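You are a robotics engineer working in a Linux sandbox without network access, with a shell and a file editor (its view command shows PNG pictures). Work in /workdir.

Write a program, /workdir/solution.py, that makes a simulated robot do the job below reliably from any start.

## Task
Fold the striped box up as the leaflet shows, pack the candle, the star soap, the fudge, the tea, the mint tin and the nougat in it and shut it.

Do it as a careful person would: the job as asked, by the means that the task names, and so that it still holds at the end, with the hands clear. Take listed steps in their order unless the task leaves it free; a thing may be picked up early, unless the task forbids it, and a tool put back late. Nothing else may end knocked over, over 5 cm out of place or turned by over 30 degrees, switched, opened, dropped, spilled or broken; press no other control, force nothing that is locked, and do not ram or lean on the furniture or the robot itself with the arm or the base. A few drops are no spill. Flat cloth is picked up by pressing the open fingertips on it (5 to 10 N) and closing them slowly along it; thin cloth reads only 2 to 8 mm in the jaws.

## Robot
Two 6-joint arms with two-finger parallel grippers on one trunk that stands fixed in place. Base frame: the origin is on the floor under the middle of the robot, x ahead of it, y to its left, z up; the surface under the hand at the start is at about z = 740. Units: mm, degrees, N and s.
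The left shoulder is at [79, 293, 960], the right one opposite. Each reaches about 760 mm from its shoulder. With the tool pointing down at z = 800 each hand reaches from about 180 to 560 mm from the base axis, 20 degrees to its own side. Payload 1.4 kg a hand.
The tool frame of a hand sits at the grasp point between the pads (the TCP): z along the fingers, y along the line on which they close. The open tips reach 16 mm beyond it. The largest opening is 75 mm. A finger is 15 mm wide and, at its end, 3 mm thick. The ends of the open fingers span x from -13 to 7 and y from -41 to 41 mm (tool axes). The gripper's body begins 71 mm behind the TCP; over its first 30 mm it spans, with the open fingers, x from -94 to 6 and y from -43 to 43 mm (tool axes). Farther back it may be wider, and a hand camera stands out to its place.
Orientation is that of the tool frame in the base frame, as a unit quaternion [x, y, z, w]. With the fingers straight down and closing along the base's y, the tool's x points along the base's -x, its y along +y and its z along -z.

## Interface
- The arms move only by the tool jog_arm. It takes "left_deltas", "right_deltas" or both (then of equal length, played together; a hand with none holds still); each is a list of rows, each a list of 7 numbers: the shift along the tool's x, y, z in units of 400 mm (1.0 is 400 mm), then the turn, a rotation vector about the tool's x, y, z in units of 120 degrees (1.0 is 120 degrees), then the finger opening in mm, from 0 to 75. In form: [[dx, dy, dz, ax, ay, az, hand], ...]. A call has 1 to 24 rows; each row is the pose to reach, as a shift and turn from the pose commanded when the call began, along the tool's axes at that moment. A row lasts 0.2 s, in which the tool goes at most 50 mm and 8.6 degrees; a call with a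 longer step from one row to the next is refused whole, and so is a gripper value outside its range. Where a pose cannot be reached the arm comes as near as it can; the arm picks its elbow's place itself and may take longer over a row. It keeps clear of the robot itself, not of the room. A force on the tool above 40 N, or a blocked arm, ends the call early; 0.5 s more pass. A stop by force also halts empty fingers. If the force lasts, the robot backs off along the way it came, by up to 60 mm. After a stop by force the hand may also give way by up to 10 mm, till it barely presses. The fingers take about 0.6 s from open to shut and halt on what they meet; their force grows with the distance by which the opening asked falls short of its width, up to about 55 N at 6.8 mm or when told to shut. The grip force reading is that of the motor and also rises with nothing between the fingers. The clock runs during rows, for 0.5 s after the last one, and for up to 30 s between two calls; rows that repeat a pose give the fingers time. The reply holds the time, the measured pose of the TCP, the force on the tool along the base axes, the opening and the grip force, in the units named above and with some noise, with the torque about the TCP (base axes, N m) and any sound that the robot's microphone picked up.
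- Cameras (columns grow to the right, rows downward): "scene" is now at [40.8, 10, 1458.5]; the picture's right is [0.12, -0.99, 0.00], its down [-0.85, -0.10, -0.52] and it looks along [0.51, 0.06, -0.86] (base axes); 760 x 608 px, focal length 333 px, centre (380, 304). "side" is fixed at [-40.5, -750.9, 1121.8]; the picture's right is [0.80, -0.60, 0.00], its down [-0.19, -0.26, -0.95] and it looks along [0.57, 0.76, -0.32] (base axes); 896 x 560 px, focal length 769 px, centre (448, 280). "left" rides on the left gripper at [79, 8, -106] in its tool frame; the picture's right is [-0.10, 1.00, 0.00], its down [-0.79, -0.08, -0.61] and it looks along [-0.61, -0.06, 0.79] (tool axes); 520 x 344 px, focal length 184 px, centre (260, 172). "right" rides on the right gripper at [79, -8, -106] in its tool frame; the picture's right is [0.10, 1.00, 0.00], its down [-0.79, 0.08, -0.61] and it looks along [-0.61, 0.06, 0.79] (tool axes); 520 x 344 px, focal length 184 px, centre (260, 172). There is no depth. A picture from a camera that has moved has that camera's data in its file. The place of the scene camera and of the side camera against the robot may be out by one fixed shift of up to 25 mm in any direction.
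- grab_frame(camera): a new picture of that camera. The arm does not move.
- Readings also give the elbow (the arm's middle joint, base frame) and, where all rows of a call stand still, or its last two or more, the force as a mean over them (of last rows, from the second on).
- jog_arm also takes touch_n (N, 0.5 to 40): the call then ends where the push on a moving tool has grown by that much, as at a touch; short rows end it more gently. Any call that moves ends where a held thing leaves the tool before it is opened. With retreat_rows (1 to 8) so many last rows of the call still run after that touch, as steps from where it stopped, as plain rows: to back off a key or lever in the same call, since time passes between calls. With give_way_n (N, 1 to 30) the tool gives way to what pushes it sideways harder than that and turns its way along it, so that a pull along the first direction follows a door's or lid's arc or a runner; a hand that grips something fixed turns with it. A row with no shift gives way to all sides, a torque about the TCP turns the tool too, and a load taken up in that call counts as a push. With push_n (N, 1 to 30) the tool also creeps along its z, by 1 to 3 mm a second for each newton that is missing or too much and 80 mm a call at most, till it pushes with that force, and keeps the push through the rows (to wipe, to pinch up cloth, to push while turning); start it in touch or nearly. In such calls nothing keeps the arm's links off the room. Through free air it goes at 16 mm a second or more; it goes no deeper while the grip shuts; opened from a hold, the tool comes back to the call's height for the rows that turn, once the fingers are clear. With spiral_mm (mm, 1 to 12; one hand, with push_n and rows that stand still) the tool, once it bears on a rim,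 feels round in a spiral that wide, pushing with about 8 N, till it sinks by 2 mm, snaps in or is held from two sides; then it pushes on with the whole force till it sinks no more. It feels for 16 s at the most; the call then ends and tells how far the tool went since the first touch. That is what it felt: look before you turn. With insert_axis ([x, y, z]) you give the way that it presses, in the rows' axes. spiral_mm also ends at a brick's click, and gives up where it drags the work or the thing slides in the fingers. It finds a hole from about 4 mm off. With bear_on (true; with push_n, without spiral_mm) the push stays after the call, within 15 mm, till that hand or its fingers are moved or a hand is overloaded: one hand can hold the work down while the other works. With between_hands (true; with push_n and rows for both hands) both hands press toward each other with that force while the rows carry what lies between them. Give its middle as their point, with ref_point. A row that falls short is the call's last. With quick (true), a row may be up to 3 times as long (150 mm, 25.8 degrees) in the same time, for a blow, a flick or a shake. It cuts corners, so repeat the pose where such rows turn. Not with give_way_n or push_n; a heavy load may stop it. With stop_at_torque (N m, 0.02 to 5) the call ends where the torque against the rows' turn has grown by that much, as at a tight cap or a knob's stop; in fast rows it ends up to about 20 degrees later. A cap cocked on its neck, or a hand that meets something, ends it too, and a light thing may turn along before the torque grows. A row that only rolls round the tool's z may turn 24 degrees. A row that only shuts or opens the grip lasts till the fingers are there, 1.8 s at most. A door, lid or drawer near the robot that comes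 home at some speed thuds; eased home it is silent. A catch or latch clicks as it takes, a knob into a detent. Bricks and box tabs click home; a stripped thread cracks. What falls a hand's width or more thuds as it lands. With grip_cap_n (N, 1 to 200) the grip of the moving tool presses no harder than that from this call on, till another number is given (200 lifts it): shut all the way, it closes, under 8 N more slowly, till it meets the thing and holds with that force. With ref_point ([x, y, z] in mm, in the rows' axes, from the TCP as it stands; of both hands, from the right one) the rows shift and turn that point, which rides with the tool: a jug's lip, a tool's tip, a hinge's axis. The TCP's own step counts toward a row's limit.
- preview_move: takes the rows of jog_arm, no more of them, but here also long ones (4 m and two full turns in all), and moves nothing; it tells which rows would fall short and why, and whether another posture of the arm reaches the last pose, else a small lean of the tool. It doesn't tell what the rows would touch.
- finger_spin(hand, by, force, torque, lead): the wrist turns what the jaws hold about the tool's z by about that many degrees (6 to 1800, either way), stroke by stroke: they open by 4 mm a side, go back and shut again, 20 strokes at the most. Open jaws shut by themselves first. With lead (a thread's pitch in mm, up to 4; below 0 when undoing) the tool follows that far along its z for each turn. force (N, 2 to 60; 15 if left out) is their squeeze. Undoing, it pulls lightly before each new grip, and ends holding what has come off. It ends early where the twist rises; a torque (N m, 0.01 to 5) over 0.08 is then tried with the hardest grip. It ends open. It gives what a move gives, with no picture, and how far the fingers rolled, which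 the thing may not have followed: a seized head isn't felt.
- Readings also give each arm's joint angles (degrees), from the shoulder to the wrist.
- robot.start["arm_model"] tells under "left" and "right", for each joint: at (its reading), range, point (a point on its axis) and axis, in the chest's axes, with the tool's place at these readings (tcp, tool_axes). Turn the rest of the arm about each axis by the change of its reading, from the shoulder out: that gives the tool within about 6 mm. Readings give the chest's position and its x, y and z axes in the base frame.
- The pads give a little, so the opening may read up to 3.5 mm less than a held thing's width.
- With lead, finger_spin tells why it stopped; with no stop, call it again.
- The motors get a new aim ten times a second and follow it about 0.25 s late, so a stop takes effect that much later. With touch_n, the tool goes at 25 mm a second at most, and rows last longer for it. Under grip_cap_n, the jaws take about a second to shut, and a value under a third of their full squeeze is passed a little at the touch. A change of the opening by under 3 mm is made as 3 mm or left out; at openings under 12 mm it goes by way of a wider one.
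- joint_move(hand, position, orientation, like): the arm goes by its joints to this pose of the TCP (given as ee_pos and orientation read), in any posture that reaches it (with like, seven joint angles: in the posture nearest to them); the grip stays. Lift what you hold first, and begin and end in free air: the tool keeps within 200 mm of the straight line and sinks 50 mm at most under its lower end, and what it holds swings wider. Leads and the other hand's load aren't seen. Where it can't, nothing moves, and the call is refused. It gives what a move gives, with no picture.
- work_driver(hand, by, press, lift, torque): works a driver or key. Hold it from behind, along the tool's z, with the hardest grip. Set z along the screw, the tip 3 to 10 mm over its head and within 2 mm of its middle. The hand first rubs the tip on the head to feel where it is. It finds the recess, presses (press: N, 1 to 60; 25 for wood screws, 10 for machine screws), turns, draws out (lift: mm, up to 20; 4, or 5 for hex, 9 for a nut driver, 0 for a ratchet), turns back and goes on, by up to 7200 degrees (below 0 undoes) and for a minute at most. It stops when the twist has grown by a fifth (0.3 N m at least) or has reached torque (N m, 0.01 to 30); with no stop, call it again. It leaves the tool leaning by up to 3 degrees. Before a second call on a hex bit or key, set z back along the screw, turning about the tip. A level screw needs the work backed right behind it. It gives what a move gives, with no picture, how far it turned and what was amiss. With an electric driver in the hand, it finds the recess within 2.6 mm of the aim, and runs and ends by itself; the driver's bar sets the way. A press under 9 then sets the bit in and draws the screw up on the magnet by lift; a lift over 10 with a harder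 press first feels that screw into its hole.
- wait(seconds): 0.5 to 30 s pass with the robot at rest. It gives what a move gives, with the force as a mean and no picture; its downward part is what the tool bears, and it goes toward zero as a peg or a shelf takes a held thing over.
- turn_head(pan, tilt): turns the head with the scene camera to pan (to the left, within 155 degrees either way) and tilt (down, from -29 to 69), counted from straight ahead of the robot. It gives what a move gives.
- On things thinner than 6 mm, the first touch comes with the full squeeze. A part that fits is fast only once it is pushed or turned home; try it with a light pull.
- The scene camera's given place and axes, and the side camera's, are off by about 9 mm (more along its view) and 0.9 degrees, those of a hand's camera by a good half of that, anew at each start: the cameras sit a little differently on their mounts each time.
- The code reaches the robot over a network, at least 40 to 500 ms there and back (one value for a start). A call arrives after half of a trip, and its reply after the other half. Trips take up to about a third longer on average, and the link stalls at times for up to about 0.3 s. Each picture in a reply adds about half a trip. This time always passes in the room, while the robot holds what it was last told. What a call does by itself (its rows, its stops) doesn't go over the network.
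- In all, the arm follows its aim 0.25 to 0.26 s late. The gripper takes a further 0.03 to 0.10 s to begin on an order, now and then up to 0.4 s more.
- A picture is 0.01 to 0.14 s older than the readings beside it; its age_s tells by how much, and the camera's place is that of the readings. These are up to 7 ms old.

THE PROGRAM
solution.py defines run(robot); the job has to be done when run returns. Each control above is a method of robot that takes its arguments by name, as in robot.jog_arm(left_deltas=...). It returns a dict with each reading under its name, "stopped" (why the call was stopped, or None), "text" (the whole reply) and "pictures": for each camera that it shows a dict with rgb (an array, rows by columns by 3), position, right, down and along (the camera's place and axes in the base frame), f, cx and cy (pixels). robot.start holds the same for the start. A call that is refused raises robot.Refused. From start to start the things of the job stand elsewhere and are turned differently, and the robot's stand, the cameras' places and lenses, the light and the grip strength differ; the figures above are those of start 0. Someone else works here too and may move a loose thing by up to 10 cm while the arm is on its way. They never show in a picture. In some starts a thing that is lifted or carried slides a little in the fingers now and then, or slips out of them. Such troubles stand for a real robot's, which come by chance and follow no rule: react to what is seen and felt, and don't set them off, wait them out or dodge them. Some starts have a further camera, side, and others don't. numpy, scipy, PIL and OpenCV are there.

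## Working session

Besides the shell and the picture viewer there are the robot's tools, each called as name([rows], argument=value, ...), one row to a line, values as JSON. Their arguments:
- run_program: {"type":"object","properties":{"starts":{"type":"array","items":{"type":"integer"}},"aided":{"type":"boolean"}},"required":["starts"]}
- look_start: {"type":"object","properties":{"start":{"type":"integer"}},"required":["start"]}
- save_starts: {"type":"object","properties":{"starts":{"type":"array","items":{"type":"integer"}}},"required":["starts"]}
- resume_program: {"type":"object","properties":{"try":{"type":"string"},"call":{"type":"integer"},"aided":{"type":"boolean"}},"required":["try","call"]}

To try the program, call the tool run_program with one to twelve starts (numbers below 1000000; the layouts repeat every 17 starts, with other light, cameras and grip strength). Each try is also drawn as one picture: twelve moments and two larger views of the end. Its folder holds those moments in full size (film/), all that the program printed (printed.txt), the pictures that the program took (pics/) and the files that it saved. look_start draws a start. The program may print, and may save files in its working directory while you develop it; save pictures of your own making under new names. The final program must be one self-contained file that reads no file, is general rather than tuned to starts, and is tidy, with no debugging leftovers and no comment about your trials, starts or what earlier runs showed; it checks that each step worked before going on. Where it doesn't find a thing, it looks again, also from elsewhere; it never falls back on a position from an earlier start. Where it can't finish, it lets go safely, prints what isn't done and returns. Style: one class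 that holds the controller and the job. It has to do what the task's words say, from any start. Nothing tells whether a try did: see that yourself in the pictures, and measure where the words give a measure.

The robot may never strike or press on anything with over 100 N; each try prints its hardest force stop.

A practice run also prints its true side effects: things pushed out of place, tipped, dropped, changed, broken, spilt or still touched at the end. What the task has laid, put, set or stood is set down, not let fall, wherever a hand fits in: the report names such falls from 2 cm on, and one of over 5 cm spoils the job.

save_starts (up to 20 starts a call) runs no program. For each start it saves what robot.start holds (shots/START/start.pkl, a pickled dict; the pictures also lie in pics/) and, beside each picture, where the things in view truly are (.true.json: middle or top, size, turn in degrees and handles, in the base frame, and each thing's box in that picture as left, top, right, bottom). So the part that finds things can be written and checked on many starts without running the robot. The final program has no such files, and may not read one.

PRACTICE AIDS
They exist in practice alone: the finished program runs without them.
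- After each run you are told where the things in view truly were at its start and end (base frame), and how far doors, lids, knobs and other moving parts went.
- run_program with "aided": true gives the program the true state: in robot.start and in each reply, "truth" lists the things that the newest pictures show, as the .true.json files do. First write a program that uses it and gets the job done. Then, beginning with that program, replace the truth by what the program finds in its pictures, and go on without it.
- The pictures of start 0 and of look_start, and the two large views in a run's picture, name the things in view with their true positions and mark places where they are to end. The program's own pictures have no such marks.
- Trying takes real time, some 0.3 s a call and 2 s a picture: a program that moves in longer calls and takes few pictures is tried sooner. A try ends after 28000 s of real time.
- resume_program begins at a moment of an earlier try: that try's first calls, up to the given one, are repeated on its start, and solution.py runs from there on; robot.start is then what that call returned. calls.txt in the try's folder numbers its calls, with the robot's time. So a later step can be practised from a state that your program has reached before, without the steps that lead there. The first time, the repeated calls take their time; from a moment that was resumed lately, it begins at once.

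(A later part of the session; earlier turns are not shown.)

run_program(starts=[67,68,69,70,71,77,78,79,80,81,82,83], aided=true)

```text
start 67: the program ran to its end; ended at 1475 s after 670 calls; force stops 0; side effects: none; picture: runs/081_start67/film.png
truly, at the start (base frame, mm): striped box middle [325.0, -103.0, 741.0], turned 167.0 degrees; candle middle [388.0, 230.0, 759.0], turned -4.0 degrees; striped box inside top [325.0, -104.0, 742.0], turned 167.0 degrees; star soap middle [458.0, 222.0, 758.0], turned -17.0 degrees; fudge middle [378.0, 150.0, 760.0], turned 79.0 degrees; tea middle [447.0, 141.0, 760.0], turned -2.0 degrees; mint tin middle [367.0, 71.0, 760.0], turned -20.0 degrees; nougat middle [437.0, 62.0, 760.0], turned 86.0 degrees; striped box right side middle [211.0, -76.0, 741.0], turned to 0.0 degrees (shut 90.0, open 0.0); striped box right front ear middle [234.0, 18.0, 741.0], turned to -0.0 degrees (shut 90.0, open 0.0); striped box front wall middle [347.0, -10.0, 741.0], turned to -0.1 degrees (shut 90.0, open 0.0); striped box wall top middle [354.0, 18.0, 741.0], turned to 0.0 degrees (shut 90.0, open 0.0); treats board middle [413.0, 146.0, 746.0], turned -8.0 degrees; striped box inner wall middle [360.0, 45.0, 741.0], turned to 0.0 degrees (shut 90.0, open 0.0); striped box right back ear middle [190.0, -169.0, 741.0], turned to 0.0 degrees (shut 90.0, open 0.0); striped box back wall middle [304.0, -196.0, 741.0], turned to 0.0 degrees (shut 90.0, open 0.0)
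truly, at the end (base frame, mm): striped box middle [382.0, -90.0, 741.0], turned 175.0 degrees; candle middle [422.0, -116.0, 752.0], turned -58.0 degrees; striped box inside top [382.0, -92.0, 742.0], turned 175.0 degrees; star soap middle [336.0, -115.0, 751.0], turned -109.0 degrees; fudge middle [378.0, -124.0, 751.0], turned 86.0 degrees; tea middle [421.0, -131.0, 772.0], turned -101.0 degrees; mint tin middle [340.0, -61.0, 751.0], turned -52.0 degrees; nougat middle [382.0, -67.0, 751.0], turned 86.0 degrees; treats board middle [413.0, 146.0, 744.0], turned -7.0 degrees; striped box right front ear middle [326.0, -18.0, 767.0], turned to 89.6 degrees (shut 90.0, open 0.0); striped box wall top middle [388.0, -23.0, 793.0], turned to 85.6 degrees (shut 90.0, open 0.0); striped box front wall middle [388.0, -21.0, 767.0], turned to 89.5 degrees (shut 90.0, open 0.0); striped box inner wall middle [387.0, -26.0, 768.0], turned to 93.6 degrees (shut 90.0, open 0.0); striped box lid flap middle [387.0, -28.0, 766.0], turned to 88.4 degrees (shut 90.0, open 0.0); striped box left front ear middle [450.0, -28.0, 767.0], turned to 89.6 degrees (shut 90.0, open 0.0); striped box right lid wing middle [294.0, -84.0, 770.0], turned to 88.0 degrees (shut 90.0, open 0.0)
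truly, parts that move: striped box right side turns from 90 (shut) to 0 (open) degrees: 0 at the start, 0 to 147.1 on the way, 89.3 at the end; striped box right front ear turns from 90 (shut) to 0 (open) degrees: -0 at the start, -13.1 to 152.9 on the way, 89.6 at the end; striped box front wall turns from 90 (shut) to 0 (open) degrees: -0.1 at the start, -0.5 to 90.5 on the way, 89.5 at the end; striped box wall top turns from 90 (shut) to 0 (open) degrees: 0 at the start, -1.5 to 94.7 on the way, 85.6 at the end; striped box inner wall turns from 90 (shut) to 0 (open) degrees: 0 at the start, -0.1 to 131.9 on the way, 93.6 at the end; striped box right back ear turns from 90 (shut) to 0 (open) degrees: 0 at the start, -13.4 to 155.5 on the way, 89.8 at the end; striped box back wall turns from 90 (shut) to 0 (open) degrees: 0 at the start, -0.4 to 90.5 on the way, 90.3 at the end; striped box left side turns from 90 (shut) to 0 (open) degrees: -0 at the start, -0 to 147.5 on the way, 89.3 at the end
Trouble: there is no place for the box where the hands can work on it
Trouble: there is no place for the box where the hands can work on it
Trouble: there is no place for the box where the hands can work on it

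start 68: the program ran to its end; ended at 1485 s after 649 calls; force stops 1, the hardest at 40 N; side effects: none; picture: runs/081_start68/film.png
truly, at the start (base frame, mm): striped box middle [513.0, -133.0, 741.0], turned 169.0 degrees; candle middle [398.0, 156.0, 760.0], turned 40.0 degrees; striped box inside top [513.0, -134.0, 742.0], turned 169.0 degrees; star soap middle [454.0, 198.0, 758.0], turned 27.0 degrees; fudge middle [445.0, 91.0, 760.0], turned 123.0 degrees; tea middle [501.0, 131.0, 760.0], turned 42.0 degrees; mint tin middle [491.0, 26.0, 760.0], turned 24.0 degrees; nougat middle [548.0, 66.0, 760.0], turned 130.0 degrees; striped box right side middle [398.0, -111.0, 741.0], turned to 0.0 degrees (shut 90.0, open 0.0); treats board middle [473.0, 111.0, 746.0], turned 36.0 degrees; striped box right front ear middle [417.0, -16.0, 741.0], turned to -0.0 degrees (shut 90.0, open 0.0); striped box right back ear middle [381.0, -204.0, 741.0], turned to 0.0 degrees (shut 90.0, open 0.0); striped box front wall middle [532.0, -39.0, 741.0], turned to -0.0 degrees (shut 90.0, open 0.0); striped box right lid wing middle [372.0, -300.0, 741.0], turned to 0.0 degrees (shut 90.0, open 0.0); striped box wall top middle [537.0, -11.0, 741.0], turned to -0.0 degrees (shut 90.0, open 0.0); striped box inner wall middle [542.0, 16.0, 741.0], turned to -0.0 degrees (shut 90.0, open 0.0)
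truly, at the end (base frame, mm): striped box middle [367.0, -100.0, 741.0], turned -170.0 degrees; candle middle [411.0, -113.0, 752.0], turned 6.0 degrees; striped box inside top [367.0, -101.0, 742.0], turned -170.0 degrees; star soap middle [329.0, -135.0, 751.0], turned -27.0 degrees; fudge middle [371.0, -128.0, 751.0], turned 100.0 degrees; tea middle [404.0, -68.0, 752.0], turned 10.0 degrees; mint tin middle [321.0, -82.0, 751.0], turned 0.0 degrees; nougat middle [361.0, -75.0, 751.0], turned 100.0 degrees; treats board middle [468.0, 110.0, 744.0], turned 34.0 degrees; striped box wall top middle [355.0, -34.0, 793.0], turned to 84.3 degrees (shut 90.0, open 0.0); striped box front wall middle [355.0, -32.0, 767.0], turned to 89.5 degrees (shut 90.0, open 0.0); striped box inner wall middle [356.0, -37.0, 768.0], turned to 94.8 degrees (shut 90.0, open 0.0); striped box left front ear middle [416.0, -23.0, 767.0], turned to 89.6 degrees (shut 90.0, open 0.0); striped box lid flap middle [356.0, -39.0, 765.0], turned to 88.1 degrees (shut 90.0, open 0.0); striped box right front ear middle [294.0, -45.0, 767.0], turned to 89.6 degrees (shut 90.0, open 0.0); striped box right back ear middle [316.0, -178.0, 767.0], turned to 89.8 degrees (shut 90.0, open 0.0)
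truly, parts that move: striped box right side turns from 90 (shut) to 0 (open) degrees: 0 at the start, 0 to 145.6 on the way, 89.4 at the end; striped box right front ear turns from 90 (shut) to 0 (open) degrees: -0 at the start, -10.1 to 152.5 on the way, 89.6 at the end; striped box right back ear turns from 90 (shut) to 0 (open) degrees: 0 at the start, -10.4 to 152.3 on the way, 89.8 at the end; striped box front wall turns from 90 (shut) to 0 (open) degrees: -0 at the start, -0.4 to 90.6 on the way, 89.5 at the end; striped box right lid wing turns from 90 (shut) to 0 (open) degrees: 0 at the start, -0.7 to 153.1 on the way, 88 at the end; striped box wall top turns from 90 (shut) to 0 (open) degrees: -0 at the start, -0.8 to 91.6 on the way, 84.3 at the end; striped box inner wall turns from 90 (shut) to 0 (open) degrees: -0 at the start, -0.9 to 126.4 on the way, 94.8 at the end; striped box lid flap turns from 90 (shut) to 0 (open) degrees: -0 at the start, -13.6 to 135 on the way, 88.1 at the end
Trouble: there is no place for the box where the hands can work on it
Trouble: there is no place for the box where the hands can work on it

start 69: the program ran to its end; ended at 1432 s after 595 calls; force stops 0; side effects: none; picture: runs/081_start69/film.png
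truly, at the start (base frame, mm): striped box middle [318.0, -116.0, 741.0], turned -157.0 degrees; candle middle [378.0, 150.0, 759.0], turned 99.0 degrees; striped box inside top [319.0, -117.0, 742.0], turned -157.0 degrees; star soap middle [370.0, 220.0, 758.0], turned 86.0 degrees; fudge middle [458.0, 157.0, 758.0], turned -178.0 degrees; tea middle [452.0, 227.0, 759.0], turned 101.0 degrees; mint tin middle [538.0, 164.0, 758.0], turned 83.0 degrees; nougat middle [531.0, 234.0, 758.0], turned -171.0 degrees; striped box front wall middle [281.0, -27.0, 741.0], turned to -0.0 degrees (shut 90.0, open 0.0); striped box wall top middle [270.0, -1.0, 741.0], turned to -0.0 degrees (shut 90.0, open 0.0); striped box inner wall middle [259.0, 24.0, 741.0], turned to -0.0 degrees (shut 90.0, open 0.0); striped box right front ear middle [173.0, -72.0, 741.0], turned to -0.0 degrees (shut 90.0, open 0.0); striped box left front ear middle [388.0, 19.0, 741.0], turned to -0.0 degrees (shut 90.0, open 0.0); treats board middle [455.0, 192.0, 744.0], turned 95.0 degrees; striped box right side middle [210.0, -161.0, 741.0], turned to -0.0 degrees (shut 90.0, open 0.0); striped box left side middle [426.0, -70.0, 741.0], turned to -0.0 degrees (shut 90.0, open 0.0)
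truly, at the end (base frame, mm): striped box middle [397.0, -76.0, 741.0], turned 162.0 degrees; candle middle [429.0, -111.0, 752.0], turned 40.0 degrees; striped box inside top [396.0, -77.0, 742.0], turned 162.0 degrees; star soap middle [345.0, -90.0, 751.0], turned 18.0 degrees; fudge middle [385.0, -106.0, 751.0], turned 72.0 degrees; tea middle [441.0, -67.0, 752.0], turned 73.0 degrees; mint tin middle [361.0, -38.0, 751.0], turned 15.0 degrees; nougat middle [402.0, -53.0, 751.0], turned 73.0 degrees; treats board middle [455.0, 192.0, 744.0], turned 95.0 degrees; striped box wall top middle [417.0, -12.0, 793.0], turned to 91.7 degrees (shut 90.0, open 0.0); striped box front wall middle [418.0, -10.0, 767.0], turned to 89.5 degrees (shut 90.0, open 0.0); striped box inner wall middle [416.0, -15.0, 767.0], turned to 87.5 degrees (shut 90.0, open 0.0); striped box lid flap middle [415.0, -17.0, 765.0], turned to 87.7 degrees (shut 90.0, open 0.0); striped box right side middle [310.0, -49.0, 767.0], turned to 89.4 degrees (shut 90.0, open 0.0); striped box right lid wing middle [312.0, -50.0, 770.0], turned to 88.0 degrees (shut 90.0, open 0.0); striped box left front ear middle [476.0, -31.0, 767.0], turned to 89.6 degrees (shut 90.0, open 0.0)
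truly, parts that move: striped box front wall turns from 90 (shut) to 0 (open) degrees: -0 at the start, -1.3 to 90.5 on the way, 89.5 at the end; striped box wall top turns from 90 (shut) to 0 (open) degrees: -0 at the start, -0 to 96 on the way, 91.7 at the end; striped box inner wall turns from 90 (shut) to 0 (open) degrees: -0 at the start, -0.1 to 127.3 on the way, 87.5 at the end; striped box right front ear turns from 90 (shut) to 0 (open) degrees: -0 at the start, -16.6 to 152 on the way, 89.6 at the end; striped box left front ear turns from 90 (shut) to 0 (open) degrees: -0 at the start, -7 to 153.1 on the way, 89.6 at the end; striped box right side turns from 90 (shut) to 0 (open) degrees: -0 at the start, -0 to 148.4 on the way, 89.4 at the end; striped box left side turns from 90 (shut) to 0 (open) degrees: -0 at the start, -0 to 144.1 on the way, 89.4 at the end; striped box back wall turns from 90 (shut) to 0 (open) degrees: -0 at the start, -1.6 to 90.5 on the way, 90.1 at the end

start 70: the program ran to its end; ended at 1588 s after 596 calls; force stops 0; side effects: none; picture: runs/081_start70/film.png
truly, at the start (base frame, mm): striped box middle [506.0, -108.0, 741.0], turned 166.0 degrees; candle middle [463.0, 82.0, 761.0], turned 158.0 degrees; striped box inside top [506.0, -109.0, 742.0], turned 166.0 degrees; star soap middle [399.0, 111.0, 760.0], turned 145.0 degrees; fudge middle [498.0, 154.0, 760.0], turned -119.0 degrees; tea middle [435.0, 184.0, 760.0], turned 160.0 degrees; mint tin middle [533.0, 225.0, 759.0], turned 142.0 degrees; nougat middle [470.0, 256.0, 758.0], turned -112.0 degrees; treats board middle [467.0, 169.0, 746.0], turned 154.0 degrees; striped box right side middle [393.0, -80.0, 741.0],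 turned to 0.0 degrees (shut 90.0, open 0.0); striped box right front ear middle [416.0, 14.0, 741.0], turned to 0.1 degrees (shut 90.0, open 0.0); striped box right back ear middle [370.0, -172.0, 741.0], turned to 0.0 degrees (shut 90.0, open 0.0); striped box right lid wing middle [356.0, -267.0, 741.0], turned to 0.0 degrees (shut 90.0, open 0.0); striped box front wall middle [530.0, -15.0, 741.0], turned to -0.1 degrees (shut 90.0, open 0.0); striped box back wall middle [483.0, -201.0, 741.0], turned to 0.0 degrees (shut 90.0, open 0.0); striped box wall top middle [536.0, 13.0, 741.0], turned to -0.0 degrees (shut 90.0, open 0.0)
truly, at the end (base frame, mm): striped box middle [398.0, -79.0, 741.0], turned 178.0 degrees; candle middle [440.0, -103.0, 752.0], turned 112.0 degrees; striped box inside top [398.0, -80.0, 742.0], turned 178.0 degrees; star soap middle [348.0, -106.0, 751.0], turned 102.0 degrees; fudge middle [393.0, -111.0, 751.0], turned -93.0 degrees; tea middle [440.0, -54.0, 752.0], turned 89.0 degrees; mint tin middle [355.0, -50.0, 751.0], turned 82.0 degrees; nougat middle [397.0, -55.0, 751.0], turned -92.0 degrees; treats board middle [467.0, 169.0, 744.0], turned 154.0 degrees; striped box right front ear middle [339.0, -9.0, 767.0], turned to 89.6 degrees (shut 90.0, open 0.0); striped box wall top middle [401.0, -11.0, 793.0], turned to 90.7 degrees (shut 90.0, open 0.0); striped box front wall middle [401.0, -9.0, 767.0], turned to 89.5 degrees (shut 90.0, open 0.0); striped box inner wall middle [401.0, -14.0, 767.0], turned to 88.5 degrees (shut 90.0, open 0.0); striped box lid flap middle [400.0, -17.0, 765.0], turned to 87.4 degrees (shut 90.0, open 0.0); striped box left front ear middle [463.0, -14.0, 767.0], turned to 89.6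 degrees (shut 90.0, open 0.0); striped box right lid wing middle [310.0, -77.0, 770.0], turned to 88.1 degrees (shut 90.0, open 0.0)
truly, parts that move: striped box right side turns from 90 (shut) to 0 (open) degrees: 0 at the start, 0 to 148.9 on the way, 89.4 at the end; striped box right front ear turns from 90 (shut) to 0 (open) degrees: 0.1 at the start, -18.3 to 152.7 on the way, 89.6 at the end; striped box right back ear turns from 90 (shut) to 0 (open) degrees: 0 at the start, -18.7 to 152.8 on the way, 89.6 at the end; striped box right lid wing turns from 90 (shut) to 0 (open) degrees: 0 at the start, -0.9 to 153.2 on the way, 88.1 at the end; striped box front wall turns from 90 (shut) to 0 (open) degrees: -0.1 at the start, -2.4 to 90.5 on the way, 89.5 at the end; striped box back wall turns from 90 (shut) to 0 (open) degrees: 0 at the start, -0.8 to 90.5 on the way, 89.9 at the end; striped box wall top turns from 90 (shut) to 0 (open) degrees: -0 at the start, -1.2 to 95.3 on the way, 90.7 at the end; striped box lid flap turns from 90 (shut) to 0 (open) degrees: -0 at the start, -12.8 to 139 on the way, 87.4 at the end
Trouble: the star soap wasn't gripped

start 71: the program ran to its end; ended at 1247 s after 573 calls; force stops 2, the hardest at 40 N; side effects: none; picture: runs/081_start71/film.png
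truly, at the start (base frame, mm): striped box middle [464.0, -308.0, 741.0], turned 26.0 degrees; candle middle [490.0, 141.0, 759.0], turned -90.0 degrees; striped box inside top [463.0, -306.0, 742.0], turned 26.0 degrees; star soap middle [488.0, 71.0, 758.0], turned -103.0 degrees; fudge middle [410.0, 147.0, 758.0], turned -7.0 degrees; tea middle [406.0, 77.0, 759.0], turned -88.0 degrees; mint tin middle [331.0, 152.0, 758.0], turned -106.0 degrees; nougat middle [326.0, 83.0, 758.0], turned 0.0 degrees; striped box lid middle [381.0, -139.0, 741.0], turned to 0.0 degrees (shut 90.0, open 0.0); striped box left lid wing middle [283.0, -183.0, 741.0], turned to 0.0 degrees (shut 90.0, open 0.0); striped box back wall middle [422.0, -222.0, 741.0], turned to -0.0 degrees (shut 90.0, open 0.0); striped box lid flap middle [342.0, -60.0, 741.0], turned to 0.0 degrees (shut 90.0, open 0.0); striped box left back ear middle [317.0, -274.0, 741.0], turned to 0.0 degrees (shut 90.0, open 0.0); striped box right lid wing middle [476.0, -89.0, 741.0], turned to 0.0 degrees (shut 90.0, open 0.0); striped box right back ear middle [527.0, -171.0, 741.0], turned to 0.0 degrees (shut 90.0, open 0.0); striped box left side middle [359.0, -359.0, 741.0], turned to -0.0 degrees (shut 90.0, open 0.0)
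truly, at the end (base frame, mm): striped box middle [357.0, -90.0, 741.0], turned 167.0 degrees; candle middle [392.0, -129.0, 752.0], turned -153.0 degrees; striped box inside top [357.0, -91.0, 742.0], turned 167.0 degrees; star soap middle [308.0, -111.0, 751.0], turned -122.0 degrees; fudge middle [348.0, -122.0, 751.0], turned -103.0 degrees; tea middle [401.0, -77.0, 752.0], turned -103.0 degrees; mint tin middle [320.0, -58.0, 751.0], turned -147.0 degrees; nougat middle [362.0, -64.0, 751.0], turned -102.0 degrees; treats board middle [408.0, 112.0, 744.0], turned -94.0 degrees; striped box right front ear middle [312.0, -10.0, 767.0], turned to 89.6 degrees (shut 90.0, open 0.0); striped box wall top middle [372.0, -24.0, 793.0], turned to 92.3 degrees (shut 90.0, open 0.0); striped box front wall middle [373.0, -22.0, 767.0], turned to 89.5 degrees (shut 90.0, open 0.0); striped box lid flap middle [371.0, -31.0, 774.0], turned to 88.7 degrees (shut 90.0, open 0.0); striped box inner wall middle [372.0, -27.0, 767.0], turned to 86.9 degrees (shut 90.0, open 0.0); striped box right lid wing middle [271.0, -72.0, 775.0], turned to 88.0 degrees (shut 90.0, open 0.0); striped box right side middle [268.0, -69.0, 767.0], turned to 89.4 degrees (shut 90.0, open 0.0)
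truly, parts that move: striped box lid turns from 90 (shut) to 0 (open) degrees: 0 at the start, -1.7 to 92.2 on the way, 90.9 at the end; striped box left lid wing turns from 90 (shut) to 0 (open) degrees: 0 at the start, 0 to 153.8 on the way, 88 at the end; striped box back wall turns from 90 (shut) to 0 (open) degrees: -0 at the start, -1.5 to 90.5 on the way, 87.6 at the end; striped box lid flap turns from 90 (shut) to 0 (open) degrees: 0 at the start, -10.6 to 135.7 on the way, 88.7 at the end; striped box left back ear turns from 90 (shut) to 0 (open) degrees: 0 at the start, -9.2 to 153.7 on the way, 89.5 at the end; striped box right lid wing turns from 90 (shut) to 0 (open) degrees: 0 at the start, -0.6 to 153.6 on the way, 88 at the end; striped box right back ear turns from 90 (shut) to 0 (open) degrees: 0 at the start, -6.3 to 153 on the way, 89.5 at the end; striped box left side turns from 90 (shut) to 0 (open) degrees: -0 at the start, -0 to 145.5 on the way, 89.5 at the end

start 77: the program ran to its end; ended at 1495 s after 594 calls; force stops 0; side effects: none; picture: runs/081_start77/film.png
truly, at the start (base frame, mm): striped box middle [375.0, -199.0, 741.0], turned 161.0 degrees; candle middle [336.0, 97.0, 759.0], turned 101.0 degrees; striped box inside top [374.0, -200.0, 742.0], turned 161.0 degrees; star soap middle [325.0, 167.0, 758.0], turned 88.0 degrees; fudge middle [415.0, 107.0, 758.0], turned -176.0 degrees; tea middle [407.0, 176.0, 759.0], turned 103.0 degrees; mint tin middle [494.0, 117.0, 758.0], turned 85.0 degrees; nougat middle [486.0, 186.0, 758.0], turned -169.0 degrees; striped box right side middle [264.0, -162.0, 741.0], turned to -0.0 degrees (shut 90.0, open 0.0); striped box right front ear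 middle [295.0, -70.0, 741.0], turned to -0.0 degrees (shut 90.0, open 0.0); striped box front wall middle [405.0, -108.0, 741.0], turned to -0.0 degrees (shut 90.0, open 0.0); striped box wall top middle [415.0, -82.0, 741.0], turned to -0.0 degrees (shut 90.0, open 0.0); striped box inner wall middle [423.0, -55.0, 741.0], turned to 0.0 degrees (shut 90.0, open 0.0); striped box right back ear middle [234.0, -252.0, 741.0], turned to 0.0 degrees (shut 90.0, open 0.0); striped box back wall middle [344.0, -290.0, 741.0], turned to -0.0 degrees (shut 90.0, open 0.0); treats board middle [411.0, 142.0, 744.0], turned 97.0 degrees
truly, at the end (base frame, mm): striped box middle [385.0, -59.0, 741.0], turned 173.0 degrees; candle middle [423.0, -90.0, 752.0], turned 65.0 degrees; striped box inside top [385.0, -60.0, 742.0], turned 173.0 degrees; star soap middle [334.0, -80.0, 751.0], turned 27.0 degrees; fudge middle [381.0, -88.0, 751.0], turned 84.0 degrees; tea middle [428.0, -42.0, 752.0], turned 83.0 degrees; mint tin middle [346.0, -28.0, 751.0], turned 43.0 degrees; nougat middle [388.0, -32.0, 751.0], turned 83.0 degrees; treats board middle [411.0, 142.0, 744.0], turned 97.0 degrees; striped box right front ear middle [332.0, 15.0, 767.0], turned to 89.6 degrees (shut 90.0, open 0.0); striped box wall top middle [393.0, 8.0, 793.0], turned to 92.3 degrees (shut 90.0, open 0.0); striped box front wall middle [394.0, 10.0, 767.0], turned to 89.5 degrees (shut 90.0, open 0.0); striped box lid flap middle [393.0, 2.0, 773.0], turned to 88.1 degrees (shut 90.0, open 0.0); striped box inner wall middle [393.0, 5.0, 767.0], turned to 86.9 degrees (shut 90.0, open 0.0); striped box right lid wing middle [297.0, -50.0, 774.0], turned to 88.0 degrees (shut 90.0, open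 0.0); striped box left front ear middle [455.0, 0.0, 767.0], turned to 89.6 degrees (shut 90.0, open 0.0)
truly, parts that move: striped box right side turns from 90 (shut) to 0 (open) degrees: -0 at the start, -0 to 144.8 on the way, 89.4 at the end; striped box right front ear turns from 90 (shut) to 0 (open) degrees: -0 at the start, -8.4 to 152.7 on the way, 89.6 at the end; striped box front wall turns from 90 (shut) to 0 (open) degrees: -0 at the start, -2 to 90.6 on the way, 89.5 at the end; striped box wall top turns from 90 (shut) to 0 (open) degrees: -0 at the start, -1 to 96.7 on the way, 92.3 at the end; striped box inner wall turns from 90 (shut) to 0 (open) degrees: 0 at the start, -0.1 to 127.8 on the way, 86.9 at the end; striped box right back ear turns from 90 (shut) to 0 (open) degrees: 0 at the start, -8.7 to 152.7 on the way, 89.5 at the end; striped box back wall turns from 90 (shut) to 0 (open) degrees: -0 at the start, -1.2 to 90.5 on the way, 87.6 at the end; striped box lid flap turns from 90 (shut) to 0 (open) degrees: 0 at the start, -12.7 to 136.6 on the way, 88.1 at the end

start 78: the program ran to its end; ended at 1372 s after 647 calls; force stops 1, the hardest at 40 N; side effects: none; picture: runs/081_start78/film.png
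truly, at the start (base frame, mm): striped box middle [390.0, -81.0, 741.0], turned -157.0 degrees; candle middle [294.0, 248.0, 760.0], turned 37.0 degrees; striped box inside top [391.0, -82.0, 742.0], turned -157.0 degrees; star soap middle [352.0, 289.0, 758.0], turned 24.0 degrees; fudge middle [338.0, 182.0, 760.0], turned 120.0 degrees; tea middle [396.0, 220.0, 760.0], turned 39.0 degrees; mint tin middle [381.0, 115.0, 760.0], turned 21.0 degrees; nougat middle [440.0, 153.0, 760.0], turned 127.0 degrees; striped box right front ear middle [245.0, -39.0, 741.0], turned to -0.0 degrees (shut 90.0, open 0.0); treats board middle [367.0, 200.0, 746.0], turned 33.0 degrees; striped box front wall middle [352.0, 7.0, 741.0], turned to -0.1 degrees (shut 90.0, open 0.0); striped box wall top middle [341.0, 33.0, 741.0], turned to 0.0 degrees (shut 90.0, open 0.0); striped box inner wall middle [330.0, 59.0, 741.0], turned to 0.0 degrees (shut 90.0, open 0.0); striped box right side middle [283.0, -127.0, 741.0], turned to -0.0 degrees (shut 90.0, open 0.0); striped box left front ear middle [459.0, 54.0, 741.0], turned to -0.0 degrees (shut 90.0, open 0.0); striped box right back ear middle [321.0, -214.0, 741.0], turned to -0.0 degrees (shut 90.0, open 0.0)
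truly, at the end (base frame, mm): striped box middle [416.0, -38.0, 741.0], turned 179.0 degrees; candle middle [456.0, -68.0, 752.0], turned -8.0 degrees; striped box inside top [416.0, -40.0, 742.0], turned 179.0 degrees; star soap middle [372.0, -66.0, 751.0], turned -38.0 degrees; fudge middle [413.0, -71.0, 751.0], turned 88.0 degrees; tea middle [458.0, -19.0, 752.0], turned -1.0 degrees; mint tin middle [374.0, -14.0, 751.0], turned -29.0 degrees; nougat middle [416.0, -16.0, 751.0], turned 89.0 degrees; treats board middle [367.0, 200.0, 744.0], turned 33.0 degrees; striped box right front ear middle [355.0, 30.0, 767.0], turned to 89.6 degrees (shut 90.0, open 0.0); striped box wall top middle [417.0, 29.0, 793.0], turned to 92.2 degrees (shut 90.0, open 0.0); striped box front wall middle [417.0, 31.0, 767.0], turned to 89.5 degrees (shut 90.0, open 0.0); striped box inner wall middle [417.0, 26.0, 767.0], turned to 87.0 degrees (shut 90.0, open 0.0); striped box lid flap middle [417.0, 23.0, 765.0], turned to 87.0 degrees (shut 90.0, open 0.0); striped box left front ear middle [479.0, 27.0, 767.0], turned to 89.6 degrees (shut 90.0, open 0.0); striped box right lid wing middle [328.0, -38.0, 770.0], turned to 88.1 degrees (shut 90.0, open 0.0)
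truly, parts that move: striped box right front ear turns from 90 (shut) to 0 (open) degrees: -0 at the start, -20.6 to 152.9 on the way, 89.6 at the end; striped box front wall turns from 90 (shut) to 0 (open) degrees: -0.1 at the start, -1.9 to 90.5 on the way, 89.5 at the end; striped box wall top turns from 90 (shut) to 0 (open) degrees: 0 at the start, -0.7 to 97 on the way, 92.2 at the end; striped box inner wall turns from 90 (shut) to 0 (open) degrees: 0 at the start, -0.5 to 127.7 on the way, 87 at the end; striped box right side turns from 90 (shut) to 0 (open) degrees: -0 at the start, -0 to 149.8 on the way, 89.4 at the end; striped box left front ear turns from 90 (shut) to 0 (open) degrees: -0 at the start, -9.5 to 152.9 on the way, 89.6 at the end; striped box right back ear turns from 90 (shut) to 0 (open) degrees: -0 at the start, -20.9 to 150.6 on the way, 89.6 at the end; striped box right lid wing turns from 90 (shut) to 0 (open) degrees: -0 at the start, -0.7 to 153.3 on the way, 88.1 at the end

start 79: the program ran to its end; ended at 1379 s after 619 calls; force stops 0; side effects: none; picture: runs/081_start79/film.png
truly, at the start (base frame, mm): striped box middle [440.0, -150.0, 741.0], turned -149.0 degrees; candle middle [499.0, 144.0, 759.0], turned -100.0 degrees; striped box inside top [441.0, -151.0, 742.0], turned -149.0 degrees; star soap middle [484.0, 75.0, 758.0], turned -113.0 degrees; fudge middle [422.0, 163.0, 758.0], turned -17.0 degrees; tea middle [404.0, 96.0, 759.0], turned -98.0 degrees; mint tin middle [344.0, 183.0, 758.0], turned -116.0 degrees; nougat middle [327.0, 116.0, 758.0], turned -10.0 degrees; striped box right front ear middle [291.0, -126.0, 741.0], turned to -0.0 degrees (shut 90.0, open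 0.0); striped box inner wall middle [363.0, -19.0, 741.0], turned to -0.0 degrees (shut 90.0, open 0.0); striped box wall top middle [377.0, -43.0, 741.0], turned to -0.0 degrees (shut 90.0, open 0.0); striped box front wall middle [392.0, -68.0, 741.0], turned to -0.0 degrees (shut 90.0, open 0.0); striped box right side middle [339.0, -210.0, 741.0], turned to -0.0 degrees (shut 90.0, open 0.0); treats board middle [413.0, 130.0, 744.0], turned -104.0 degrees; striped box left front ear middle [492.0, -8.0, 741.0], turned to -0.0 degrees (shut 90.0, open 0.0); striped box right back ear middle [388.0, -291.0, 741.0], turned to 0.0 degrees (shut 90.0, open 0.0)
truly, at the end (base frame, mm): striped box middle [404.0, -55.0, 741.0], turned 170.0 degrees; candle middle [441.0, -88.0, 752.0], turned -149.0 degrees; striped box inside top [404.0, -57.0, 742.0], turned 170.0 degrees; star soap middle [353.0, -76.0, 751.0], turned 170.0 degrees; fudge middle [398.0, -84.0, 751.0], turned -100.0 degrees; tea middle [452.0, -37.0, 752.0], turned -100.0 degrees; mint tin middle [366.0, -21.0, 751.0], turned -174.0 degrees; nougat middle [410.0, -22.0, 751.0], turned -100.0 degrees; treats board middle [414.0, 130.0, 744.0], turned -104.0 degrees; striped box right front ear middle [355.0, 22.0, 767.0], turned to 89.6 degrees (shut 90.0, open 0.0); striped box wall top middle [416.0, 11.0, 793.0], turned to 88.1 degrees (shut 90.0, open 0.0); striped box front wall middle [417.0, 13.0, 767.0], turned to 89.5 degrees (shut 90.0, open 0.0); striped box inner wall middle [416.0, 8.0, 768.0], turned to 91.1 degrees (shut 90.0, open 0.0); striped box lid flap middle [415.0, 6.0, 765.0], turned to 87.5 degrees (shut 90.0, open 0.0); striped box right lid wing middle [317.0, -40.0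, 770.0], turned to 88.1 degrees (shut 90.0, open 0.0); striped box right side middle [314.0, -39.0, 767.0], turned to 89.4 degrees (shut 90.0, open 0.0)
truly, parts that move: striped box right front ear turns from 90 (shut) to 0 (open) degrees: -0 at the start, -15.7 to 152.5 on the way, 89.6 at the end; striped box inner wall turns from 90 (shut) to 0 (open) degrees: -0 at the start, -0.1 to 126.2 on the way, 91.1 at the end; striped box wall top turns from 90 (shut) to 0 (open) degrees: -0 at the start, -0.7 to 92.4 on the way, 88.1 at the end; striped box front wall turns from 90 (shut) to 0 (open) degrees: -0 at the start, -1.8 to 90.6 on the way, 89.5 at the end; striped box right side turns from 90 (shut) to 0 (open) degrees: -0 at the start, -0 to 148.2 on the way, 89.4 at the end; striped box left front ear turns from 90 (shut) to 0 (open) degrees: -0 at the start, -8.5 to 152.9 on the way, 89.6 at the end; striped box right back ear turns from 90 (shut) to 0 (open) degrees: 0 at the start, -16.4 to 153.1 on the way, 89.6 at the end; striped box right lid wing turns from 90 (shut) to 0 (open) degrees: 0 at the start, -0.7 to 153.2 on the way, 88.1 at the end
Trouble: the candle wasn't gripped
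Trouble: stopped in row 5 (left hand): the held thing left the tool; the commanded pose is now the measured one
Trouble: the star soap isn't in the box

start 80: the program ran to its end; ended at 1256 s after 571 calls; force stops 0; side effects: none; picture: runs/081_start80/film.png
truly, at the start (base frame, mm): striped box middle [349.0, -191.0, 741.0], turned 172.0 degrees; candle middle [415.0, 218.0, 759.0], turned 26.0 degrees; striped box inside top [349.0, -192.0, 742.0], turned 172.0 degrees; star soap middle [479.0, 246.0, 758.0], turned 13.0 degrees; fudge middle [444.0, 144.0, 758.0], turned 109.0 degrees; tea middle [510.0, 170.0, 759.0], turned 28.0 degrees; mint tin middle [474.0, 70.0, 758.0], turned 10.0 degrees; nougat middle [539.0, 96.0, 758.0], turned 116.0 degrees; striped box front wall middle [363.0, -96.0, 741.0], turned to -0.0 degrees (shut 90.0, open 0.0); striped box wall top middle [367.0, -68.0, 741.0], turned to -0.0 degrees (shut 90.0, open 0.0); striped box right front ear middle [248.0, -78.0, 741.0], turned to -0.0 degrees (shut 90.0, open 0.0); striped box inner wall middle [371.0, -40.0, 741.0], turned to -0.0 degrees (shut 90.0, open 0.0); striped box right side middle [233.0, -173.0, 741.0], turned to -0.0 degrees (shut 90.0, open 0.0); striped box left front ear middle [479.0, -112.0, 741.0], turned to -0.0 degrees (shut 90.0, open 0.0); striped box back wall middle [335.0, -285.0, 741.0], turned to -0.0 degrees (shut 90.0, open 0.0); striped box left side middle [465.0, -208.0, 741.0], turned to -0.0 degrees (shut 90.0, open 0.0)
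truly, at the end (base frame, mm): striped box middle [395.0, -76.0, 741.0], turned 174.0 degrees; candle middle [434.0, -107.0, 752.0], turned -30.0 degrees; striped box inside top [395.0, -78.0, 742.0], turned 174.0 degrees; star soap middle [348.0, -102.0, 751.0], turned -47.0 degrees; fudge middle [389.0, -109.0, 751.0], turned 84.0 degrees; tea middle [438.0, -58.0, 752.0], turned -5.0 degrees; mint tin middle [355.0, -47.0, 751.0], turned -31.0 degrees; nougat middle [397.0, -47.0, 751.0], turned 85.0 degrees; treats board middle [477.0, 157.0, 744.0], turned 22.0 degrees; striped box right front ear middle [340.0, -3.0, 767.0], turned to 89.6 degrees (shut 90.0, open 0.0); striped box wall top middle [402.0, -9.0, 793.0], turned to 87.9 degrees (shut 90.0, open 0.0); striped box front wall middle [402.0, -7.0, 767.0], turned to 89.5 degrees (shut 90.0, open 0.0); striped box inner wall middle [402.0, -12.0, 768.0], turned to 91.3 degrees (shut 90.0, open 0.0); striped box lid flap middle [402.0, -14.0, 765.0], turned to 88.1 degrees (shut 90.0, open 0.0); striped box left front ear middle [464.0, -15.0, 767.0], turned to 89.6 degrees (shut 90.0, open 0.0); striped box right lid wing middle [308.0, -68.0, 770.0], turned to 88.0 degrees (shut 90.0, open 0.0)
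truly, parts that move: striped box front wall turns from 90 (shut) to 0 (open) degrees: -0 at the start, -1.6 to 90.5 on the way, 89.5 at the end; striped box wall top turns from 90 (shut) to 0 (open) degrees: -0 at the start, -0.2 to 93 on the way, 87.9 at the end; striped box right front ear turns from 90 (shut) to 0 (open) degrees: -0 at the start, -17 to 152.8 on the way, 89.6 at the end; striped box inner wall turns from 90 (shut) to 0 (open) degrees: -0 at the start, -0.1 to 139.3 on the way, 91.3 at the end; striped box right side turns from 90 (shut) to 0 (open) degrees: -0 at the start, -0 to 148.6 on the way, 89.4 at the end; striped box left front ear turns from 90 (shut) to 0 (open) degrees: -0 at the start, -13.3 to 152.7 on the way, 89.6 at the end; striped box back wall turns from 90 (shut) to 0 (open) degrees: -0 at the start, -0.8 to 90.5 on the way, 90.4 at the end; striped box left side turns from 90 (shut) to 0 (open) degrees: -0 at the start, -0 to 147.2 on the way, 89.4 at the end

start 81: the program ran to its end; ended at 1374 s after 631 calls; force stops 0; side effects: none; picture: runs/081_start81/film.png
truly, at the start (base frame, mm): striped box middle [333.0, -111.0, 741.0], turned 169.0 degrees; candle middle [284.0, 350.0, 759.0], turned -17.0 degrees; striped box inside top [333.0, -112.0, 742.0], turned 169.0 degrees; star soap middle [351.0, 327.0, 758.0], turned -30.0 degrees; fudge middle [256.0, 275.0, 758.0], turned 66.0 degrees; tea middle [321.0, 250.0, 759.0], turned -15.0 degrees; mint tin middle [227.0, 200.0, 758.0], turned -33.0 degrees; nougat middle [292.0, 175.0, 758.0], turned 73.0 degrees; striped box right front ear middle [238.0, 7.0, 741.0], turned to -0.0 degrees (shut 90.0, open 0.0); striped box wall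 top middle [358.0, 11.0, 741.0], turned to -0.0 degrees (shut 90.0, open 0.0); striped box front wall middle [352.0, -17.0, 741.0], turned to -0.0 degrees (shut 90.0, open 0.0); striped box inner wall middle [363.0, 38.0, 741.0], turned to -0.0 degrees (shut 90.0, open 0.0); striped box right side middle [218.0, -88.0, 741.0], turned to -0.0 degrees (shut 90.0, open 0.0); treats board middle [288.0, 263.0, 744.0], turned -21.0 degrees; striped box left front ear middle [467.0, -40.0, 741.0], turned to -0.0 degrees (shut 90.0, open 0.0); striped box right back ear middle [200.0, -181.0, 741.0], turned to 0.0 degrees (shut 90.0, open 0.0)
truly, at the end (base frame, mm): striped box middle [373.0, -35.0, 741.0], turned 171.0 degrees; candle middle [410.0, -70.0, 752.0], turned -64.0 degrees; striped box inside top [373.0, -36.0, 742.0], turned 171.0 degrees; star soap middle [328.0, -62.0, 751.0], turned -116.0 degrees; fudge middle [369.0, -67.0, 751.0], turned -98.0 degrees; tea middle [418.0, -17.0, 752.0], turned -98.0 degrees; mint tin middle [336.0, -12.0, 751.0], turned -24.0 degrees; nougat middle [378.0, -9.0, 751.0], turned 81.0 degrees; treats board middle [287.0, 258.0, 744.0], turned -21.0 degrees; striped box wall top middle [383.0, 32.0, 793.0], turned to 90.6 degrees (shut 90.0, open 0.0); striped box front wall middle [383.0, 35.0, 767.0], turned to 89.5 degrees (shut 90.0, open 0.0); striped box lid flap middle [382.0, 26.0, 773.0], turned to 88.4 degrees (shut 90.0, open 0.0); striped box inner wall middle [383.0, 29.0, 767.0], turned to 88.6 degrees (shut 90.0, open 0.0); striped box left front ear middle [444.0, 23.0, 767.0], turned to 89.6 degrees (shut 90.0, open 0.0); striped box right lid wing middle [285.0, -23.0, 774.0], turned to 88.0 degrees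 (shut 90.0, open 0.0); striped box right side middle [283.0, -21.0, 767.0], turned to 89.4 degrees (shut 90.0, open 0.0)
truly, parts that move: striped box right front ear turns from 90 (shut) to 0 (open) degrees: -0 at the start, -17.8 to 152.7 on the way, 89.6 at the end; striped box wall top turns from 90 (shut) to 0 (open) degrees: -0 at the start, -0.9 to 95.2 on the way, 90.6 at the end; striped box front wall turns from 90 (shut) to 0 (open) degrees: -0 at the start, -2.7 to 90.5 on the way, 89.5 at the end; striped box inner wall turns from 90 (shut) to 0 (open) degrees: -0 at the start, -0.1 to 135.3 on the way, 88.6 at the end; striped box right side turns from 90 (shut) to 0 (open) degrees: -0 at the start, -0 to 148.9 on the way, 89.4 at the end; striped box left front ear turns from 90 (shut) to 0 (open) degrees: -0 at the start, -8.2 to 152.8 on the way, 89.6 at the end; striped box right back ear turns from 90 (shut) to 0 (open) degrees: 0 at the start, -18.2 to 152.8 on the way, 89.5 at the end; striped box lid flap turns from 90 (shut) to 0 (open) degrees: 0 at the start, -15.6 to 134.3 on the way, 88.4 at the end
Trouble: the mint tin isn't in the box

start 82: the program ran to its end; ended at 1250 s after 578 calls; force stops 0; side effects: none; picture: runs/081_start82/film.png
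truly, at the start (base frame, mm): striped box middle [359.0, -146.0, 741.0], turned 141.0 degrees; candle middle [316.0, 202.0, 760.0], turned 43.0 degrees; striped box inside top [358.0, -147.0, 742.0], turned 141.0 degrees; star soap middle [369.0, 248.0, 758.0], turned 30.0 degrees; fudge middle [367.0, 140.0, 760.0], turned 126.0 degrees; tea middle [421.0, 185.0, 760.0], turned 45.0 degrees; mint tin middle [418.0, 79.0, 760.0], turned 27.0 degrees; nougat middle [472.0, 123.0, 759.0], turned 133.0 degrees; striped box right side middle [267.0, -73.0, 741.0], turned to 0.0 degrees (shut 90.0, open 0.0); striped box right front ear middle [328.0, 2.0, 741.0], turned to -0.0 degrees (shut 90.0, open 0.0); striped box front wall middle [418.0, -72.0, 741.0], turned to 0.0 degrees (shut 90.0, open 0.0); striped box wall top middle [436.0, -50.0, 741.0], turned to -0.1 degrees (shut 90.0, open 0.0); striped box right back ear middle [208.0, -147.0, 741.0], turned to 0.0 degrees (shut 90.0, open 0.0); striped box back wall middle [299.0, -221.0, 741.0], turned to 0.0 degrees (shut 90.0, open 0.0); striped box inner wall middle [454.0, -28.0, 741.0], turned to -0.0 degrees (shut 90.0, open 0.0); treats board middle [394.0, 162.0, 746.0], turned 39.0 degrees
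truly, at the end (base frame, mm): striped box middle [387.0, -105.0, 741.0], turned -179.0 degrees; candle middle [430.0, -133.0, 752.0], turned 3.0 degrees; striped box inside top [387.0, -107.0, 742.0], turned -179.0 degrees; star soap middle [347.0, -136.0, 751.0], turned -33.0 degrees; fudge middle [389.0, -136.0, 751.0], turned 92.0 degrees; tea middle [429.0, -83.0, 752.0], turned 2.0 degrees; mint tin middle [343.0, -84.0, 751.0], turned -6.0 degrees; nougat middle [386.0, -82.0, 751.0], turned 92.0 degrees; treats board middle [394.0, 163.0, 744.0], turned 39.0 degrees; striped box wall top middle [386.0, -38.0, 793.0], turned to 85.8 degrees (shut 90.0, open 0.0); striped box right front ear middle [324.0, -39.0, 767.0], turned to 89.6 degrees (shut 90.0, open 0.0); striped box front wall middle [386.0, -36.0, 767.0], turned to 89.5 degrees (shut 90.0, open 0.0); striped box inner wall middle [386.0, -41.0, 768.0], turned to 93.4 degrees (shut 90.0, open 0.0); striped box lid flap middle [386.0, -43.0, 765.0], turned to 88.1 degrees (shut 90.0, open 0.0); striped box right back ear middle [325.0, -174.0, 767.0], turned to 89.9 degrees (shut 90.0, open 0.0); striped box left front ear middle [448.0, -37.0, 767.0], turned to 89.6 degrees (shut 90.0, open 0.0)
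truly, parts that move: striped box right side turns from 90 (shut) to 0 (open) degrees: 0 at the start, 0 to 143.1 on the way, 89.4 at the end; striped box right front ear turns from 90 (shut) to 0 (open) degrees: -0 at the start, -6.4 to 152.6 on the way, 89.6 at the end; striped box front wall turns from 90 (shut) to 0 (open) degrees: 0 at the start, -0.4 to 90.5 on the way, 89.5 at the end; striped box wall top turns from 90 (shut) to 0 (open) degrees: -0.1 at the start, -1.4 to 90.2 on the way, 85.8 at the end; striped box right back ear turns from 90 (shut) to 0 (open) degrees: 0 at the start, -6.4 to 152.4 on the way, 89.9 at the end; striped box back wall turns from 90 (shut) to 0 (open) degrees: 0 at the start, -0.7 to 90.5 on the way, 90.4 at the end; striped box inner wall turns from 90 (shut) to 0 (open) degrees: -0 at the start, -0.1 to 130.9 on the way, 93.4 at the end; striped box left side turns from 90 (shut) to 0 (open) degrees: -0 at the start, -0 to 146.1 on the way, 89.4 at the end

start 83: the program ran to its end; ended at 1523 s after 696 calls; force stops 0; side effects: none; picture: runs/081_start83/film.png
truly, at the start (base frame, mm): striped box middle [266.0, -249.0, 741.0], turned 173.0 degrees; candle middle [290.0, 169.0, 759.0], turned 19.0 degrees; striped box inside top [266.0, -250.0, 742.0], turned 173.0 degrees; star soap middle [358.0, 190.0, 758.0], turned 6.0 degrees; fudge middle [311.0, 92.0, 758.0], turned 102.0 degrees; tea middle [379.0, 110.0, 759.0], turned 21.0 degrees; mint tin middle [332.0, 15.0, 758.0], turned 3.0 degrees; nougat middle [400.0, 33.0, 758.0], turned 109.0 degrees; striped box inner wall middle [284.0, -98.0, 741.0], turned to -0.0 degrees (shut 90.0, open 0.0); striped box wall top middle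 [281.0, -126.0, 741.0], turned to -0.0 degrees (shut 90.0, open 0.0); treats board middle [345.0, 101.0, 744.0], turned 15.0 degrees; striped box front wall middle [278.0, -154.0, 741.0], turned to -0.0 degrees (shut 90.0, open 0.0); striped box left front ear middle [394.0, -167.0, 741.0], turned to -0.0 degrees (shut 90.0, open 0.0); striped box left side middle [382.0, -263.0, 741.0], turned to -0.0 degrees (shut 90.0, open 0.0); folding leaflet middle [606.0, -129.0, 873.0], turned -78.0 degrees; striped box back wall middle [254.0, -344.0, 741.0], turned to -0.0 degrees (shut 90.0, open 0.0)
truly, at the end (base frame, mm): striped box middle [356.0, -127.0, 741.0], turned 167.0 degrees; candle middle [391.0, -158.0, 752.0], turned -32.0 degrees; striped box inside top [356.0, -128.0, 742.0], turned 167.0 degrees; star soap middle [309.0, -142.0, 751.0], turned -50.0 degrees; fudge middle [349.0, -155.0, 751.0], turned 77.0 degrees; tea middle [402.0, -112.0, 752.0], turned -12.0 degrees; mint tin middle [319.0, -91.0, 751.0], turned -25.0 degrees; nougat middle [360.0, -101.0, 751.0], turned 77.0 degrees; treats board middle [345.0, 101.0, 744.0], turned 15.0 degrees; striped box wall top middle [371.0, -61.0, 793.0], turned to 85.3 degrees (shut 90.0, open 0.0); striped box back wall middle [340.0, -195.0, 767.0], turned to 90.1 degrees (shut 90.0, open 0.0); striped box front wall middle [372.0, -59.0, 767.0], turned to 89.5 degrees (shut 90.0, open 0.0); striped box right back ear middle [279.0, -178.0, 767.0], turned to 89.7 degrees (shut 90.0, open 0.0); striped box inner wall middle [371.0, -64.0, 768.0], turned to 93.9 degrees (shut 90.0, open 0.0); striped box lid flap middle [370.0, -67.0, 766.0], turned to 88.3 degrees (shut 90.0, open 0.0); striped box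 left back ear middle [402.0, -207.0, 767.0], turned to 89.7 degrees (shut 90.0, open 0.0)
truly, parts that move: striped box inner wall turns from 90 (shut) to 0 (open) degrees: -0 at the start, -0.1 to 128.3 on the way, 93.9 at the end; striped box wall top turns from 90 (shut) to 0 (open) degrees: -0 at the start, -0.1 to 91.9 on the way, 85.3 at the end; striped box front wall turns from 90 (shut) to 0 (open) degrees: -0 at the start, -0.3 to 90.6 on the way, 89.5 at the end; striped box left front ear turns from 90 (shut) to 0 (open) degrees: -0 at the start, -11.4 to 153.2 on the way, 89.6 at the end; striped box left side turns from 90 (shut) to 0 (open) degrees: -0 at the start, -0 to 146.3 on the way, 89.3 at the end; striped box back wall turns from 90 (shut) to 0 (open) degrees: -0 at the start, -1.2 to 90.5 on the way, 90.1 at the end; striped box lid flap turns from 90 (shut) to 0 (open) degrees: 0 at the start, -3.1 to 137.1 on the way, 88.3 at the end; striped box lid turns from 90 (shut) to 0 (open) degrees: 0 at the start, -0.7 to 91.9 on the way, 91.9 at the end
Trouble: the right hand has no hold on the card
Trouble: there is no place for the box where the hands can work on it
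```

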